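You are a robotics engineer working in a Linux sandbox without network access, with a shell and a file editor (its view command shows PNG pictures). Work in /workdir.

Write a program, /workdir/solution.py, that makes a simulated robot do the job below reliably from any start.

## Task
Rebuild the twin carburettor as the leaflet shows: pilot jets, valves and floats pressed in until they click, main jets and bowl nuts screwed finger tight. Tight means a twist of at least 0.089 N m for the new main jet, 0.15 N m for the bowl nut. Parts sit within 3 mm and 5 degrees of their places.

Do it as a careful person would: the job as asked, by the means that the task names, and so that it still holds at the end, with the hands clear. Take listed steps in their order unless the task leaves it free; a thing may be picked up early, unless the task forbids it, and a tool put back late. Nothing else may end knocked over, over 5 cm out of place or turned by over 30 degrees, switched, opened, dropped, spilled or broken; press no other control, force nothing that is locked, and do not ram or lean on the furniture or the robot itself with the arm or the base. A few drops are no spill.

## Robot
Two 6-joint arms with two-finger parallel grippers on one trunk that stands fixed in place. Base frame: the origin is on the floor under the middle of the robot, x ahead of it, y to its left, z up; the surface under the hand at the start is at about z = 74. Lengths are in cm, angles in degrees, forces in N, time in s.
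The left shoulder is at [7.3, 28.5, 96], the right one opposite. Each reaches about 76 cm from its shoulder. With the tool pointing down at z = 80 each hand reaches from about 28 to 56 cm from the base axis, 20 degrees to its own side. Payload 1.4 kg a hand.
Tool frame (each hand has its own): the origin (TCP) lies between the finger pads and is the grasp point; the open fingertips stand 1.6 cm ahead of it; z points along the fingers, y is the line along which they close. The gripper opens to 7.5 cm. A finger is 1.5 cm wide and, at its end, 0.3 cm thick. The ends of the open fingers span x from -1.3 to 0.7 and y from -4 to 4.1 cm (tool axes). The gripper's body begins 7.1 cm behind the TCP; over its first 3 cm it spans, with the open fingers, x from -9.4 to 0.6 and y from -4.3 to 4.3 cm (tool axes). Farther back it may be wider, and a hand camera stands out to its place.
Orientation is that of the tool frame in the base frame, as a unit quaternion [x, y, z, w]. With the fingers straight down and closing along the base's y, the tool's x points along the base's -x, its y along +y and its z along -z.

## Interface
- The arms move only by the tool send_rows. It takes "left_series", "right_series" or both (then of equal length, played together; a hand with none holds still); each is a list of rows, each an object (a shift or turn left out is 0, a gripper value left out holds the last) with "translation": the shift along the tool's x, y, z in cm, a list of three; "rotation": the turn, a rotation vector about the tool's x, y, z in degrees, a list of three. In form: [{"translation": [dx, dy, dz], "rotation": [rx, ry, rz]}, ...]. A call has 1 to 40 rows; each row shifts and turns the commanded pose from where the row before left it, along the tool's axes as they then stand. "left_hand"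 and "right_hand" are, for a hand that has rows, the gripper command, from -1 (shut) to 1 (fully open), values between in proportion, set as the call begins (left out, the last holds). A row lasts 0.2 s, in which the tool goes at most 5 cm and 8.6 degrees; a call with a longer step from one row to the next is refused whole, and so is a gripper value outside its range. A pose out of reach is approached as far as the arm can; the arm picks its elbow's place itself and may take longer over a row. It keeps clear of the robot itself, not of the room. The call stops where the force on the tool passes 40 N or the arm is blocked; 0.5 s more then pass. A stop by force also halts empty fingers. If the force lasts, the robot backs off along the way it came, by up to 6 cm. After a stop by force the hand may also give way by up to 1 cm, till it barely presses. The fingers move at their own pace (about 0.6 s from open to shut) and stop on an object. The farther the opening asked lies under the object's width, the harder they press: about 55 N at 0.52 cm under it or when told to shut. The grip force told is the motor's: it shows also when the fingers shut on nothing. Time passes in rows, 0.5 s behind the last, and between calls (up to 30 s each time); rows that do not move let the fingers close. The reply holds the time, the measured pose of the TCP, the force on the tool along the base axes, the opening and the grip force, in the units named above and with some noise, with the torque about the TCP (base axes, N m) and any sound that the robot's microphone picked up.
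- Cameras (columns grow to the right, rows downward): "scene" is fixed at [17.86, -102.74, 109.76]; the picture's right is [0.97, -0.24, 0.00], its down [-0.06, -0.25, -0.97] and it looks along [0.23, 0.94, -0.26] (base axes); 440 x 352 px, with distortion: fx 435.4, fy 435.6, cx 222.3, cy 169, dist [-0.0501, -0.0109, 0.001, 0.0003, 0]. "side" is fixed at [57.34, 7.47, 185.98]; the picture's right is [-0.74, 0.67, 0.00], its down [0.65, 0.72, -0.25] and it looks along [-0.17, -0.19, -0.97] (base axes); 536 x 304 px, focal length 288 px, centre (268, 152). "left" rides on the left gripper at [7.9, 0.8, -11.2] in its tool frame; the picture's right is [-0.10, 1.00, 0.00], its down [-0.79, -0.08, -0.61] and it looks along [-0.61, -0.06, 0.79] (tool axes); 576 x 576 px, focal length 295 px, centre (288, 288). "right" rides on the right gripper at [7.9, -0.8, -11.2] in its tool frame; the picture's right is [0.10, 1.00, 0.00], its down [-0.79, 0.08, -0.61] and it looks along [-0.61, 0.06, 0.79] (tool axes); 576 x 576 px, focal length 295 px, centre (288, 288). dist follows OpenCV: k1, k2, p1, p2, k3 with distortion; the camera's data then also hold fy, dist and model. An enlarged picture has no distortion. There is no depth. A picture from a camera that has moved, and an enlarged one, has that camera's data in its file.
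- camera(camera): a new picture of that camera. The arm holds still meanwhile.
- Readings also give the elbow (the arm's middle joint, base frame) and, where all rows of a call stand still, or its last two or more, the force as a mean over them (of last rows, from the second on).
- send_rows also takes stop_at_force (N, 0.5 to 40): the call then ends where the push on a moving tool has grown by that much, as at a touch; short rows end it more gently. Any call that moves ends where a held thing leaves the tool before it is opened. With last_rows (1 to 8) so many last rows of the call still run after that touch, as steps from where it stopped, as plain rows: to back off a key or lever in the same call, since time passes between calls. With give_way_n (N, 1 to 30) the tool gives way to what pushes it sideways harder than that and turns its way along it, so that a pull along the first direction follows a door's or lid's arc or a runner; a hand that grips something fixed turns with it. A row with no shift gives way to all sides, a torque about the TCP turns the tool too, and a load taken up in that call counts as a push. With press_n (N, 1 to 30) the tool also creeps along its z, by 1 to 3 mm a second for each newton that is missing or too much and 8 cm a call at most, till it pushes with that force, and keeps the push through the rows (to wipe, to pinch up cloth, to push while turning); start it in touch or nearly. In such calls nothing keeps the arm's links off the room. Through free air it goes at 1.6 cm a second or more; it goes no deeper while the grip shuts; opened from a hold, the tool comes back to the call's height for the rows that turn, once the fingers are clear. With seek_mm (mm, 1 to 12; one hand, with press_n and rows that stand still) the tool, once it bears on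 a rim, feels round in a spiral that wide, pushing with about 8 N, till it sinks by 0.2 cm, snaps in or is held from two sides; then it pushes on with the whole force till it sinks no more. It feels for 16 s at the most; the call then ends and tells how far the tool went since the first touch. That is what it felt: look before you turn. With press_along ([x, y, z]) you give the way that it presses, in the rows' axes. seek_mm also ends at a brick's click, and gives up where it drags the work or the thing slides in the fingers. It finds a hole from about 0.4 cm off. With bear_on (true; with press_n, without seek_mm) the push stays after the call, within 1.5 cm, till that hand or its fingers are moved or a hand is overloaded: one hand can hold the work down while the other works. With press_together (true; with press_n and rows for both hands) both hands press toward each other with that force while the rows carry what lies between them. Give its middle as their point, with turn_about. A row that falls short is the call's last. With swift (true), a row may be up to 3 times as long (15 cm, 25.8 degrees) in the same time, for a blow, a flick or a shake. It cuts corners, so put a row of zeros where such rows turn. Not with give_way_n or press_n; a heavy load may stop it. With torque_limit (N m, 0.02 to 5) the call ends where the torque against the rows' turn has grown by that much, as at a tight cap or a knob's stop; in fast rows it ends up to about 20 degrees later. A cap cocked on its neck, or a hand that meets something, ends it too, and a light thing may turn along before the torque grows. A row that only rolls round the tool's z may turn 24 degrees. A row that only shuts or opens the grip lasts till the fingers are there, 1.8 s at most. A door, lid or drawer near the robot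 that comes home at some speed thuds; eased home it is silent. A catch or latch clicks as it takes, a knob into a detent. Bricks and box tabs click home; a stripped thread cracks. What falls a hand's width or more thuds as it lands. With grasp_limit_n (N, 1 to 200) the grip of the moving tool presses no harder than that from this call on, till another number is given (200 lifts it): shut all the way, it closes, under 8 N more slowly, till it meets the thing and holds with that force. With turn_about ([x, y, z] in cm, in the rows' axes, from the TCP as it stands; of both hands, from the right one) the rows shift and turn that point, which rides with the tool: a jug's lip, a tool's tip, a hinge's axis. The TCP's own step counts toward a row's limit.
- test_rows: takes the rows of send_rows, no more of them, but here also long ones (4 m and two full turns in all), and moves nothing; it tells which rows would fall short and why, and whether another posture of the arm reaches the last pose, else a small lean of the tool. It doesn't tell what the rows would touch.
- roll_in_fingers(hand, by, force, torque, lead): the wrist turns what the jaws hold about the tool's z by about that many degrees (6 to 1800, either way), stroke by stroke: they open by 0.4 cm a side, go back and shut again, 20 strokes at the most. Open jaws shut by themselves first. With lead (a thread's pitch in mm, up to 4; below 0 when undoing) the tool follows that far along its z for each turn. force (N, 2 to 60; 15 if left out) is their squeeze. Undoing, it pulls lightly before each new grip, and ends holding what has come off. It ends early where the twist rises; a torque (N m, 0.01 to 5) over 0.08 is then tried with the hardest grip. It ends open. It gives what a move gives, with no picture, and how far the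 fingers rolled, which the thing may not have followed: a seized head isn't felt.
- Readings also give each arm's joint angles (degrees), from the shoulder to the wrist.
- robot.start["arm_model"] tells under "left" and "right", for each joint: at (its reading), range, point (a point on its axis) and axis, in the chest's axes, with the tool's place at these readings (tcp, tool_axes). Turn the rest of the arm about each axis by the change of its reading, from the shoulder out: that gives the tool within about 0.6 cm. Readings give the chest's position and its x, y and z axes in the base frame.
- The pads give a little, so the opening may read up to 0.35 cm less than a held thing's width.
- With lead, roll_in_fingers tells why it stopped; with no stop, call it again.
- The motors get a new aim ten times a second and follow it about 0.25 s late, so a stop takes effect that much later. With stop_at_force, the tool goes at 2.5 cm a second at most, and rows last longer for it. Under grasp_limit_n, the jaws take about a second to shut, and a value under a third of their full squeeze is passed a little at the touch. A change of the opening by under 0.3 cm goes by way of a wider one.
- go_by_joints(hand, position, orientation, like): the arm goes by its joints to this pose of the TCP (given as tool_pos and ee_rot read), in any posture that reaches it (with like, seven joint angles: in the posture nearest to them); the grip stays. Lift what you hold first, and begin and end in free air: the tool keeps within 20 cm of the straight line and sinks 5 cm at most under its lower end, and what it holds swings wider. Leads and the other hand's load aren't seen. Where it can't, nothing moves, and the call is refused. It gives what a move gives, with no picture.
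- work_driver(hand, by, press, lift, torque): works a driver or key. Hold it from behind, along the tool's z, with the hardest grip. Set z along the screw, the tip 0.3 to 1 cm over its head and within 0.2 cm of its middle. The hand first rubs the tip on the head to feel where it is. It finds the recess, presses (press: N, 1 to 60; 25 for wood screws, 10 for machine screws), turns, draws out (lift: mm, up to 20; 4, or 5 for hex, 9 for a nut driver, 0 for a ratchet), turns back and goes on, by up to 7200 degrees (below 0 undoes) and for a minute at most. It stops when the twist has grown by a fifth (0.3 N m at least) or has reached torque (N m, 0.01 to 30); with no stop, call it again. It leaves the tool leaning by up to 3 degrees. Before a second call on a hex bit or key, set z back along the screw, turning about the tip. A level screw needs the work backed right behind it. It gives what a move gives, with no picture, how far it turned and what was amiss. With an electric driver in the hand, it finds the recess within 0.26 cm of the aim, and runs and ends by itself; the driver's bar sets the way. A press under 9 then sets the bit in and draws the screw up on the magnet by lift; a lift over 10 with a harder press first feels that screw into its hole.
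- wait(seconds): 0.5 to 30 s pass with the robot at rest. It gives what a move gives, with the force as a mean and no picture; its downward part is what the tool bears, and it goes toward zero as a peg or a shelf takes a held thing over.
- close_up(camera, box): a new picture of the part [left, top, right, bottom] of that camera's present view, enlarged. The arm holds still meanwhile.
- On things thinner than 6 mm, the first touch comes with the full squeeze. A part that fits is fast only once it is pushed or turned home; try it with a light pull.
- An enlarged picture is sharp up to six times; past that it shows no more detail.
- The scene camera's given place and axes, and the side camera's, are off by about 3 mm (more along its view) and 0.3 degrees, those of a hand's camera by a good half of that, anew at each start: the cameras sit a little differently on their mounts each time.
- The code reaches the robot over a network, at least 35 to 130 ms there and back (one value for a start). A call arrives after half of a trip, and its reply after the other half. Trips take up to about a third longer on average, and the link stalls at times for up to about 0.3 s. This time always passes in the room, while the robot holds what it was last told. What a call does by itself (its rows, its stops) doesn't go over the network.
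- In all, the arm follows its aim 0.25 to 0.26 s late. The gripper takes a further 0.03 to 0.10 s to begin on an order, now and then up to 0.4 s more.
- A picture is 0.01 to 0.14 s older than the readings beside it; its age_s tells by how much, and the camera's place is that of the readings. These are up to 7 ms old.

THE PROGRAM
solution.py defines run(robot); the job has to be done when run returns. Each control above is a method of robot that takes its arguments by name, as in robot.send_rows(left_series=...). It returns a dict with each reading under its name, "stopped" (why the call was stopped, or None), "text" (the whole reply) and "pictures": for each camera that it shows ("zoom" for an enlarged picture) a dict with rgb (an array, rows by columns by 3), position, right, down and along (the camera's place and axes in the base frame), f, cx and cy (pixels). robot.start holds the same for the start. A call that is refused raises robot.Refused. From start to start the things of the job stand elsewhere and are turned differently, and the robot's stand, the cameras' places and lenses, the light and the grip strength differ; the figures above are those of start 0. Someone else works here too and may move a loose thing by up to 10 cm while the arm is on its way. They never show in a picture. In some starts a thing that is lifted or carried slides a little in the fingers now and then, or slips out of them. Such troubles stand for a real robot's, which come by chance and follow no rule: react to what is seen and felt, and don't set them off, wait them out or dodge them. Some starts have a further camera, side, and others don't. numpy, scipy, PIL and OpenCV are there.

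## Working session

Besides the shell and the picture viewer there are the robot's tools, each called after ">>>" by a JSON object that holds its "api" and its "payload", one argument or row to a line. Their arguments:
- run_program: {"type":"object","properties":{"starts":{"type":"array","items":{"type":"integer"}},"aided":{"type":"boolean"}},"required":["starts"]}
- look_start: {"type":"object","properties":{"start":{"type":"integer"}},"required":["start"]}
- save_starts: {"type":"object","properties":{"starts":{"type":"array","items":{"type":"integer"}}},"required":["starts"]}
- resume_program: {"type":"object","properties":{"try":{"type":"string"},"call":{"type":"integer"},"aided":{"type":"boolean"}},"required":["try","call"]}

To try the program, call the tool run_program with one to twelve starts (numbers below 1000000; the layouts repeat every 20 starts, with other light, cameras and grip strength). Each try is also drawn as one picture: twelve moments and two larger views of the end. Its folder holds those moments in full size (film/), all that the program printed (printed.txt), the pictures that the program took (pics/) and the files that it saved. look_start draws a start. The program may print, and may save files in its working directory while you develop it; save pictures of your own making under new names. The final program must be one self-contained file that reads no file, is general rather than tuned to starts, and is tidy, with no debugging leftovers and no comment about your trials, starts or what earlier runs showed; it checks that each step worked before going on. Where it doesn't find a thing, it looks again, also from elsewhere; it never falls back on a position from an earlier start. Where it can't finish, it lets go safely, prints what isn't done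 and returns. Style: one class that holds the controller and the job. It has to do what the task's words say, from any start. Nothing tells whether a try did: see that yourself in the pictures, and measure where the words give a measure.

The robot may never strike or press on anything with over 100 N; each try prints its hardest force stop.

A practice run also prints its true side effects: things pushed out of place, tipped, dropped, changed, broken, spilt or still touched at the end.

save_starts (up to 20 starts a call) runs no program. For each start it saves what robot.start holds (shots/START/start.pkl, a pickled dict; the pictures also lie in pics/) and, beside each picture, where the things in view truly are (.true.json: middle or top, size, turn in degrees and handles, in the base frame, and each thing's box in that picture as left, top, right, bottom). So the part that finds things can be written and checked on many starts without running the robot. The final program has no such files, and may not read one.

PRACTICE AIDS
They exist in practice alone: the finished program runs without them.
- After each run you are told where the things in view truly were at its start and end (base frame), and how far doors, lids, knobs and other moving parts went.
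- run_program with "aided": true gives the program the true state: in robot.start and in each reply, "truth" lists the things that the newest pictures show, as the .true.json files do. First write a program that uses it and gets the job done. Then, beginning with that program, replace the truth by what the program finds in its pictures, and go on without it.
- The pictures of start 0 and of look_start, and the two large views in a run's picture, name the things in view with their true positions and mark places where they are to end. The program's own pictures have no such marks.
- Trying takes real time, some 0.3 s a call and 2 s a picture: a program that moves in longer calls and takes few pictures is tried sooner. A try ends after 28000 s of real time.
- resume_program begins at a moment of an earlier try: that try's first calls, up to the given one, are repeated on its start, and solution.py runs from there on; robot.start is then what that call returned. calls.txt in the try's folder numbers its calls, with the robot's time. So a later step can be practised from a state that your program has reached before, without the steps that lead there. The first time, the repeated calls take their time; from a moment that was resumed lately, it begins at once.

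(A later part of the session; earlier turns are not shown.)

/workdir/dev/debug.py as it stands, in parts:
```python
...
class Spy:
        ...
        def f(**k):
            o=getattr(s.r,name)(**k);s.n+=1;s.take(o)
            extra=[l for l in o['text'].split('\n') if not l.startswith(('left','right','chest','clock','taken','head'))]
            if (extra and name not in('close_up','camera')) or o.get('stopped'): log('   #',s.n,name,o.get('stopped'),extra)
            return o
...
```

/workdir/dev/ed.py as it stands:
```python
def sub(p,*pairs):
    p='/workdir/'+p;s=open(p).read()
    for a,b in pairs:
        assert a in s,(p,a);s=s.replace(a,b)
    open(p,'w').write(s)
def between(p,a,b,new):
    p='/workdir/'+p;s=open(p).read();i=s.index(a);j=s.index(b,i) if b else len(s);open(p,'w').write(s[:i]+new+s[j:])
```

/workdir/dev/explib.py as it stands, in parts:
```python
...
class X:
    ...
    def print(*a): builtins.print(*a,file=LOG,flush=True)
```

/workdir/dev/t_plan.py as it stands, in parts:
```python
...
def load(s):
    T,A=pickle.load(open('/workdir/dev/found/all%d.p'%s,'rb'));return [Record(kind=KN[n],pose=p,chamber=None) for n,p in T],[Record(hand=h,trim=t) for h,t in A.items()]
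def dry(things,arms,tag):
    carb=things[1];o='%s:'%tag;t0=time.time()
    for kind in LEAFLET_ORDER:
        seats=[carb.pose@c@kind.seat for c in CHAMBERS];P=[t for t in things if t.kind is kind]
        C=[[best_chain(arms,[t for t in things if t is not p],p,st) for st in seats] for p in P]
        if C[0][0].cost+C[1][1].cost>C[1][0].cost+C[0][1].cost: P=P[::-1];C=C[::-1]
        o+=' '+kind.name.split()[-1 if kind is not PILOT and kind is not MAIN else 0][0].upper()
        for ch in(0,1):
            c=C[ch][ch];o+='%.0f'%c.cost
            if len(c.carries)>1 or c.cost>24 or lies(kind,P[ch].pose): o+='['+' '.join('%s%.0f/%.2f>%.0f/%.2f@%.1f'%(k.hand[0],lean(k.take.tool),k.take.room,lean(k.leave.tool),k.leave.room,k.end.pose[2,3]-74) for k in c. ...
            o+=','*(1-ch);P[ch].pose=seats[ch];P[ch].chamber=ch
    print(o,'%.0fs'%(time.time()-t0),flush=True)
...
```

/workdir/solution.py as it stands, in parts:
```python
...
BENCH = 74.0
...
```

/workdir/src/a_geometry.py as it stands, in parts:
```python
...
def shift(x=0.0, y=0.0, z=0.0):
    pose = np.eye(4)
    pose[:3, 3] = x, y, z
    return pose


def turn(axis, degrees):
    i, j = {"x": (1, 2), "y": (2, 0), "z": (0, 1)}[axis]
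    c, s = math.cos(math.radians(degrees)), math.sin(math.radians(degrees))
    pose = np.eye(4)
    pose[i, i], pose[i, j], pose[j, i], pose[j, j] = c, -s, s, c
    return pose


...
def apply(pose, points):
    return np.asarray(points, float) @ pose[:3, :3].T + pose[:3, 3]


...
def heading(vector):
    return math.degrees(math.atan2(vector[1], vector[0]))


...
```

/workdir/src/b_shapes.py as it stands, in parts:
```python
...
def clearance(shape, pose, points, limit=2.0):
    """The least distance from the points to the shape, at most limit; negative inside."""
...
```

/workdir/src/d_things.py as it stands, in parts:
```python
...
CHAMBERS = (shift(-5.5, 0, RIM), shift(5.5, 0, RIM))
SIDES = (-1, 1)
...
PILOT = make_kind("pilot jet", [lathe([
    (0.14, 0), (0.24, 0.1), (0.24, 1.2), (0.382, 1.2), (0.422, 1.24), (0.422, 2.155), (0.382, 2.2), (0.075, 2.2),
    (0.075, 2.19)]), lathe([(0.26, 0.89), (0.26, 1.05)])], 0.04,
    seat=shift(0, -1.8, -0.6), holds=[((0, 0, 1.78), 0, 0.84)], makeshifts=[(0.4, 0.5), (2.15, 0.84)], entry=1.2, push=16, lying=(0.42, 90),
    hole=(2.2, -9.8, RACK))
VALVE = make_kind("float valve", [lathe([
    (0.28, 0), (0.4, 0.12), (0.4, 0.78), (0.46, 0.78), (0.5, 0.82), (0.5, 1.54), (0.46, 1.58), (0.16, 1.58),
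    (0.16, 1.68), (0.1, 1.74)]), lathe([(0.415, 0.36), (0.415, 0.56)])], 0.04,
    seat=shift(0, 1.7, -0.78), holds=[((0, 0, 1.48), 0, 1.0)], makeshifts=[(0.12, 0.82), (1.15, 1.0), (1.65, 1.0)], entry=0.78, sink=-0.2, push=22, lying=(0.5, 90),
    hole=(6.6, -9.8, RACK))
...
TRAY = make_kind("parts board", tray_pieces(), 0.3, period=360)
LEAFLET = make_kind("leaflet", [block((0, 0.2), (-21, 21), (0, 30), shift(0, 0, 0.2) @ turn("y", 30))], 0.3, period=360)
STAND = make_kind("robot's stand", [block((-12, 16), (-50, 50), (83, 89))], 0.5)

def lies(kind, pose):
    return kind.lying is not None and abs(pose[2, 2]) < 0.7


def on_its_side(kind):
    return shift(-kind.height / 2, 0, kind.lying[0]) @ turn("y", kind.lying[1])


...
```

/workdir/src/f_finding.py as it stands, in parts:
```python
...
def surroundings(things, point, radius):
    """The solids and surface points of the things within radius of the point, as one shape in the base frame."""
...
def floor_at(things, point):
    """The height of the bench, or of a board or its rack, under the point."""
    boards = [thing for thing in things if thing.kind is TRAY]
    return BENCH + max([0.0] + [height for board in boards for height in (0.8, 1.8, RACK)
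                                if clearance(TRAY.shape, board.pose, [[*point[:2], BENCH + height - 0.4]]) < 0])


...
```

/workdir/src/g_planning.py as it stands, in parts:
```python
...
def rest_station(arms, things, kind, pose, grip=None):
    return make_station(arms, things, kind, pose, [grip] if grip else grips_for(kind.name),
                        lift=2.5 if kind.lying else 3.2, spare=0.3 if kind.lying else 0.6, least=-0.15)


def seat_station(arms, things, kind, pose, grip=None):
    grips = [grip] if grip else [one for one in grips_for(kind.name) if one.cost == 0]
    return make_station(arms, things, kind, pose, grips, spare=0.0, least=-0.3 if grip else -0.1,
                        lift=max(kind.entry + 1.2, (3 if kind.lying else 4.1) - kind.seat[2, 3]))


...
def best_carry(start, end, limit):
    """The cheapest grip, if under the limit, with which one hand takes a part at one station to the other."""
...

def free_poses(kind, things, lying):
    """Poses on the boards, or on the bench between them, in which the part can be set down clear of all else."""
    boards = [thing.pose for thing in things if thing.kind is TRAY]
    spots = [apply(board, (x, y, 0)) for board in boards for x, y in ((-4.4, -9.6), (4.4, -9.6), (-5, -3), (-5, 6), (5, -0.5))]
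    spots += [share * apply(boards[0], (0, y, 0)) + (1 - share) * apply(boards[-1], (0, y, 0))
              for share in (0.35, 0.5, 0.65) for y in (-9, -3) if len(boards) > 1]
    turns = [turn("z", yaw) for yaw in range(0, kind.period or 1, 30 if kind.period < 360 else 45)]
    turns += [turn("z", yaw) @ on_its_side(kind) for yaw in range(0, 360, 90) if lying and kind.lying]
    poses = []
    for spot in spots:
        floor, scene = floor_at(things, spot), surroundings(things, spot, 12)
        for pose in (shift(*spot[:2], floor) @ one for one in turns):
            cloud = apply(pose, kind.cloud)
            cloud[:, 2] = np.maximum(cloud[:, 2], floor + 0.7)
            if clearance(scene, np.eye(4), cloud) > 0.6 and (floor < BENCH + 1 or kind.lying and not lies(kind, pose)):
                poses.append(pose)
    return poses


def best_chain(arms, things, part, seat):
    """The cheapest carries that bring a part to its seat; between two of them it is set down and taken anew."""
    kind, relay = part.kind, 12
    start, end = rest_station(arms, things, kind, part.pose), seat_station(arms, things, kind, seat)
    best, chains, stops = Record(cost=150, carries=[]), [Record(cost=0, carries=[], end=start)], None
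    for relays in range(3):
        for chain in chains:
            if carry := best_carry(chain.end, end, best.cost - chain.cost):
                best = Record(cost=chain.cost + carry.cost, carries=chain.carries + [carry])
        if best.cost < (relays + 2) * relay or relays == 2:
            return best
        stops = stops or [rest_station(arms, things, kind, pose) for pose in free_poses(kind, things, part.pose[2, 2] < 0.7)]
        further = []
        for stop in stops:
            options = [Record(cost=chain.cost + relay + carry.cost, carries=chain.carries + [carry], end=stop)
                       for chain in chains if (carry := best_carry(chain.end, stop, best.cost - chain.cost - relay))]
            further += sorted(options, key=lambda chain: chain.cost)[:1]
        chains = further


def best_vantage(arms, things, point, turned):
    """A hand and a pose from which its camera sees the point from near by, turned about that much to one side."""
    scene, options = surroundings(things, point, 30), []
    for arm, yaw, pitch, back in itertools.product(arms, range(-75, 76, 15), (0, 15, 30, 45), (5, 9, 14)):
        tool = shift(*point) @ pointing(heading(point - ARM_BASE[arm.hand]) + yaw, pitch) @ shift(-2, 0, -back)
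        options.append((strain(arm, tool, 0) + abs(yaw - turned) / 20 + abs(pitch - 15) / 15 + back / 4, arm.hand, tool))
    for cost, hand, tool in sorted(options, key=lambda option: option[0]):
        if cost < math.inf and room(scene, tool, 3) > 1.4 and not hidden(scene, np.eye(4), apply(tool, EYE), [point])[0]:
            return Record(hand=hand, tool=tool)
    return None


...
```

View /workdir/pics/m.jpg

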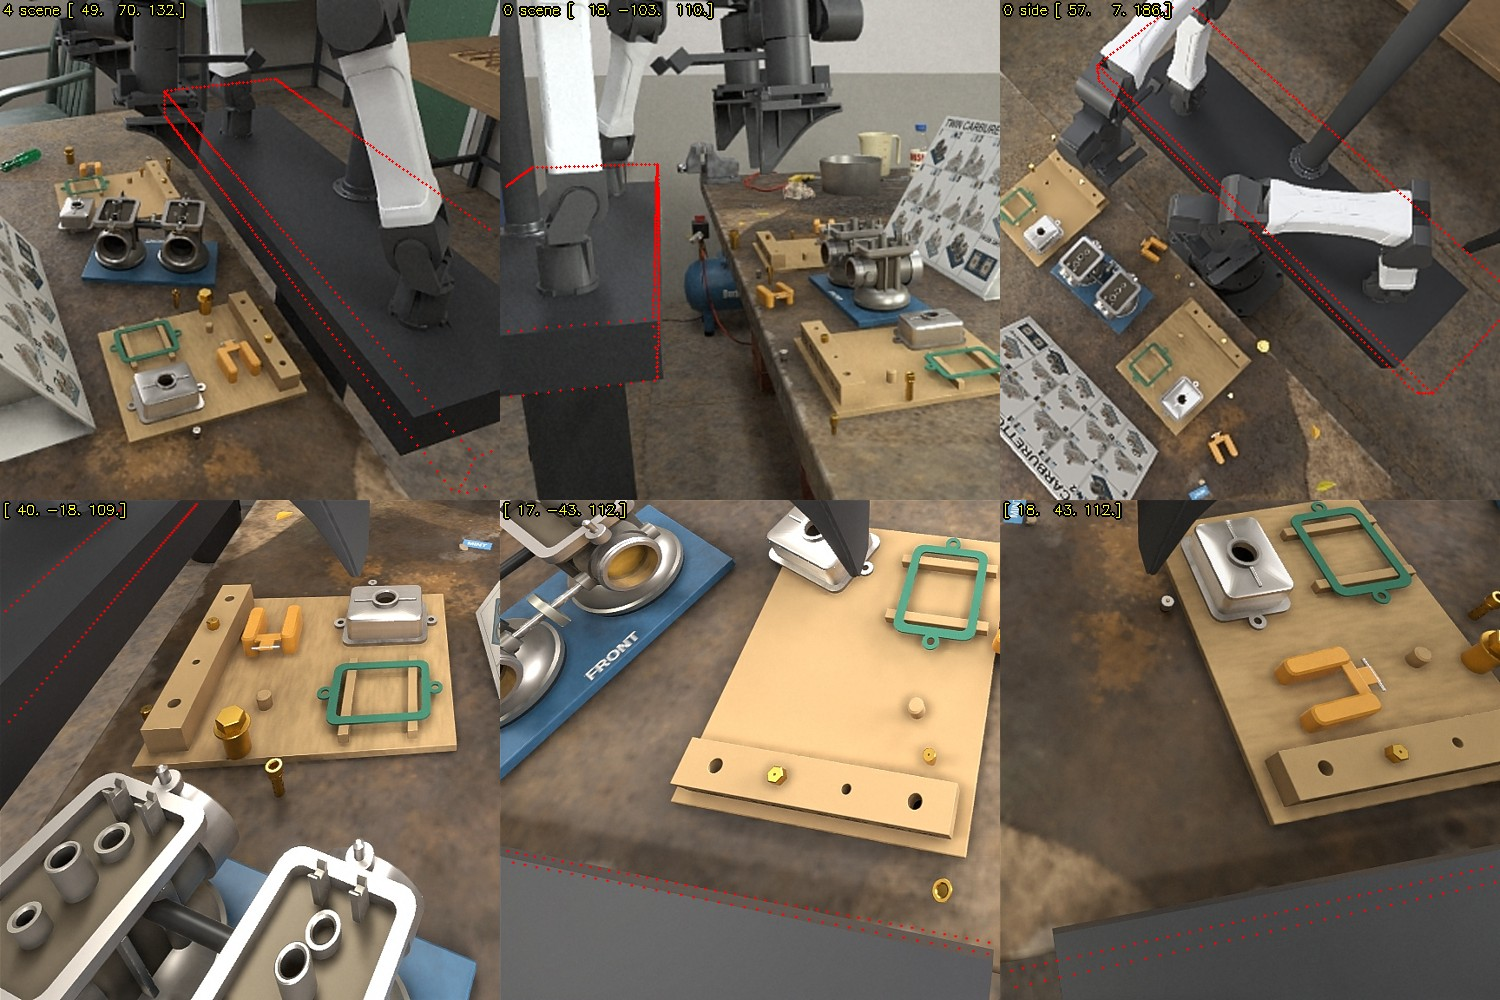

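```bash
cd /workdir && sed -i 's/block((-12, 16), (-50, 50), (83, 89))/block((-12, 16), (-43, 43), (83, 89))/' src/d_things.py && cat > /tmp/v.py <<'EOF'
__name__='x';exec(open('/workdir/dev/t_plan.py').read())
things,arms=load(19)
for t in things[1:5]: print(t.kind.name,t.pose[:3,3].round(),round(heading(t.pose[:3,0])))
for kind in (PILOT,VALVE):
  p=[t for t in things if t.kind is kind and lies(kind,t.pose)][0];oth=[t for t in things if t is not p]
  st=rest_station(arms,oth,kind,p.pose);ends=[seat_station(arms,oth,kind,things[1].pose@c@kind.seat) for c in CHAMBERS]
  o={}
  for pose in free_poses(kind,oth,True):
    s=rest_station(arms,oth,kind,pose);f=lambda c:'%s%.0f'%(c.hand[0],c.cost) if c else '-'
    o.setdefault(tuple(apply(pose,kind.middle)[:2].round().astype(int).tolist()),[]).append(('L%.0f'%heading(pose[:3,2]) if lies(kind,pose) else 'U')+':'+f(best_carry(st,s,99))+'>'+'/'.join(f(best_carry(s,e,99)) for e in ends))
  for k,v in o.items(): print(k,*v)
EOF
python /tmp/v.py
```

```text
carburettor [47. -5. 74.] 52
parts board [ 51. -30.  74.] -90
parts board [51. 19. 74.] -90
leaflet [72.  9. 74.] 0
(42, -26) U:->r4/r7
(42, -35) U:->r4/r7
(57, -25) U:->r5/r7 L0:->-/- L90:->-/- L180:->r22/r22 L-90:->r17/r17
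(42, 24) U:->l8/l8
(42, 15) U:->r8/r8
(57, 24) U:->l8/l8 L180:->l23/l23
(42, 2) U:->r5/r7 L0:l10>-/- L90:->-/- L180:->r19/r19 L-90:->-/-
(42, -26) U:->r5/r7
(42, -35) U:->r5/r7
(57, -25) U:->r6/r7 L0:->-/- L90:->-/- L180:->-/- L-90:->r17/r17
(42, 24) U:->l7/l7
(42, 15) U:->l7/l7
(57, 24) U:->l7/l7 L180:->-/-
(42, 2) U:->r6/l11 L0:l16>-/- L90:->-/- L180:->-/- L-90:->-/-
```

```bash
cd /workdir && cat > /tmp/e.py <<'EOF'
import sys;sys.path.insert(0,'/workdir/dev')
from ed import *
between('src/g_planning.py','def free_poses','def best_vantage','''def free_poses(kind, things, lying):
    """Poses on, beside or between the boards in which the part can be set down clear of all else."""
    boards = [thing.pose for thing in things if thing.kind is TRAY]
    spots = [apply(board, (side * x, y, 0)) for board in boards for side in SIDES
             for x, y in ((4.4, -9.6), (13.5, -9), (13.5, -2), (2, -4.5), (5, -0.5), (5, 6))]
    spots += [share * apply(boards[0], (0, y, 0)) + (1 - share) * apply(boards[-1], (0, y, 0))
              for share in (0.4, 0.5, 0.6) for y in (-9, -3) if len(boards) > 1]
    turns = [turn("z", yaw) for yaw in range(0, kind.period or 1, 30 if kind.period < 360 else 45)]
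    turns += [turn("z", yaw) @ on_its_side(kind) for yaw in range(0, 360, 45) if lying and kind.lying]
    poses = []
    for spot in spots:
        floor, scene = floor_at(things, spot), surroundings(things, spot, 12)
        for pose in (shift(*spot[:2], floor) @ one for one in turns):
            cloud = apply(pose, kind.cloud)
            cloud[:, 2] = np.maximum(cloud[:, 2], floor + 0.7)
            if clearance(scene, np.eye(4), cloud) > 0.6 and (floor < BENCH + 1 or kind.lying and not lies(kind, pose)):
                poses.append(pose)
    return poses


def best_chain(arms, things, part, seat, relays):
    """The cheapest carries that bring a part to its seat; at a relay between two it is set down and taken anew."""
    kind, toll = part.kind, 12
    start, end = rest_station(arms, things, kind, part.pose), seat_station(arms, things, kind, seat)
    best, chains, stops = Record(cost=150, carries=[]), [Record(cost=0, carries=[], end=start)], None
    for done in range(relays + 1):
        for chain in chains:
            if carry := best_carry(chain.end, end, best.cost - chain.cost):
                best = Record(cost=chain.cost + carry.cost, carries=chain.carries + [carry])
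        if best.cost < (done + 2) * toll or done == relays:
            break
        stops = stops or [rest_station(arms, things, kind, pose) for pose in free_poses(kind, things, part.pose[2, 2] < 0.7)]
        starts, chains = sorted(chains, key=lambda chain: chain.cost)[:40], []
        for stop in stops:
            limit, cheapest = best.cost - 3, []
            for chain in starts:
                if carry := best_carry(chain.end, stop, limit - chain.cost - toll):
                    limit = chain.cost + toll + carry.cost
                    cheapest = [Record(cost=limit, carries=chain.carries + [carry], end=stop)]
            chains += cheapest
    return best


''')
between('dev/t_plan.py',"        C=[[best","        o+=' '+kind","""        C=[[best_chain(arms,[t for t in things if t is not p],p,st,0) for st in seats] for p in P]
        if C[0][0].cost+C[1][1].cost>C[1][0].cost+C[0][1].cost: P=P[::-1]
""")
sub('dev/t_plan.py',("c=C[ch][ch]","c=best_chain(arms,[t for t in things if t is not P[ch]],P[ch],seats[ch],3)"))
EOF
python /tmp/e.py; (python dev/t_plan.py 19 6 8 10 11 12 &  python dev/t_plan.py 15 16 17 0 9 14; wait)
```

```text
15: T7,5 P6,5 V35[r0/0.18>0/0.18@0.5 r-35/0.12>55/0.05@10.0],5 M9,7 F14,13 G17,15 B13,11 N5,12[r-34/0.66>50/0.14@11.8] 19s
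19: T35[r1/0.25>1/0.26@0.4 r51/0.12>-35/-0.02@10.1],7 P4,37[l-15/0.16>5/0.12@0.4 l-35/0.12>55/0.02@10.2] V7,44[l35/0.12>35/0.12@0.5 l-35/0.12>55/0.05@10.0] M6,12 F5,22[l11/1.02>10/1.01@0.0 l20/0.95>20/0.17@10.0] G16,17 B13,14 N14[r-26/0.38>60/0.15@11.7],7 20s
6: T19[r51/0.04>-35/-0.04@10.1],7 P8,6 V13,10 M11,9 F22,14 G21,17 B19,12 N8,5 10s
16: T5,5 P4,5 V5,40[r10/0.09>10/0.12@0.5 r50/0.12>-40/0.04@10.0] M7,7 F13,12 G15,15 B11,11 N4,4 21s
8: T6,5 P6,4 V32[r40/0.04>-50/0.48@3.4 r10/1.06>10/0.07@10.1],6 M7,7 F16,12 G17,15 B11,12 N5,4 18s
17: T8,7 P7,6 V34[r15/0.12>15/0.17@1.3 r-30/0.17>60/0.06@10.1],12 M11,9 F15,16 G18,18 B14,14 N7,8 14s
10: T5,5 P4,4 V6,7 M7,6 F12,13 G15,16 B12,12 N4,42[r-45/0.97>52/0.46@1.7 r-33/0.77>50/0.14@11.8] 14s
0: T6,5 P8,5 V10,5 M10,7 F33[l9/0.97>10/1.06@0.8 l35/0.94>35/0.14@10.1],13 G20,15 B16,11 N7,4 11s
11: T6,5 P4,4 V32[r35/0.12>-55/0.47@3.4 r10/1.09>10/0.07@10.1],5 M9,7 F14,12 G17,15 B13,11 N4,4 14s
9: T7,6 P4,5 V7,5 M7,6 F22[l10/0.98>10/1.09@0.8 l-10/1.07>-10/0.23@10.0],6 G16,15 B12,12 N5,4 14s
12: T5,5 P18[l-30/-0.02>60/0.05@10.1],4 V5,5 M6,6 F28[r10/1.05>10/1.12@0.8 r10/1.12>10/0.24@10.0],16 G16,15 B15,12 N7,4 10s
14: T8,5 P8,5 V7,6 M9,6 F21[l10/0.79>10/1.01@0.0 r20/0.95>20/0.17@10.0],19[r10/1.07>10/1.01@0.0 l10/1.01>10/0.25@10.0] G17,16 B14,12 N7,5 12s
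```

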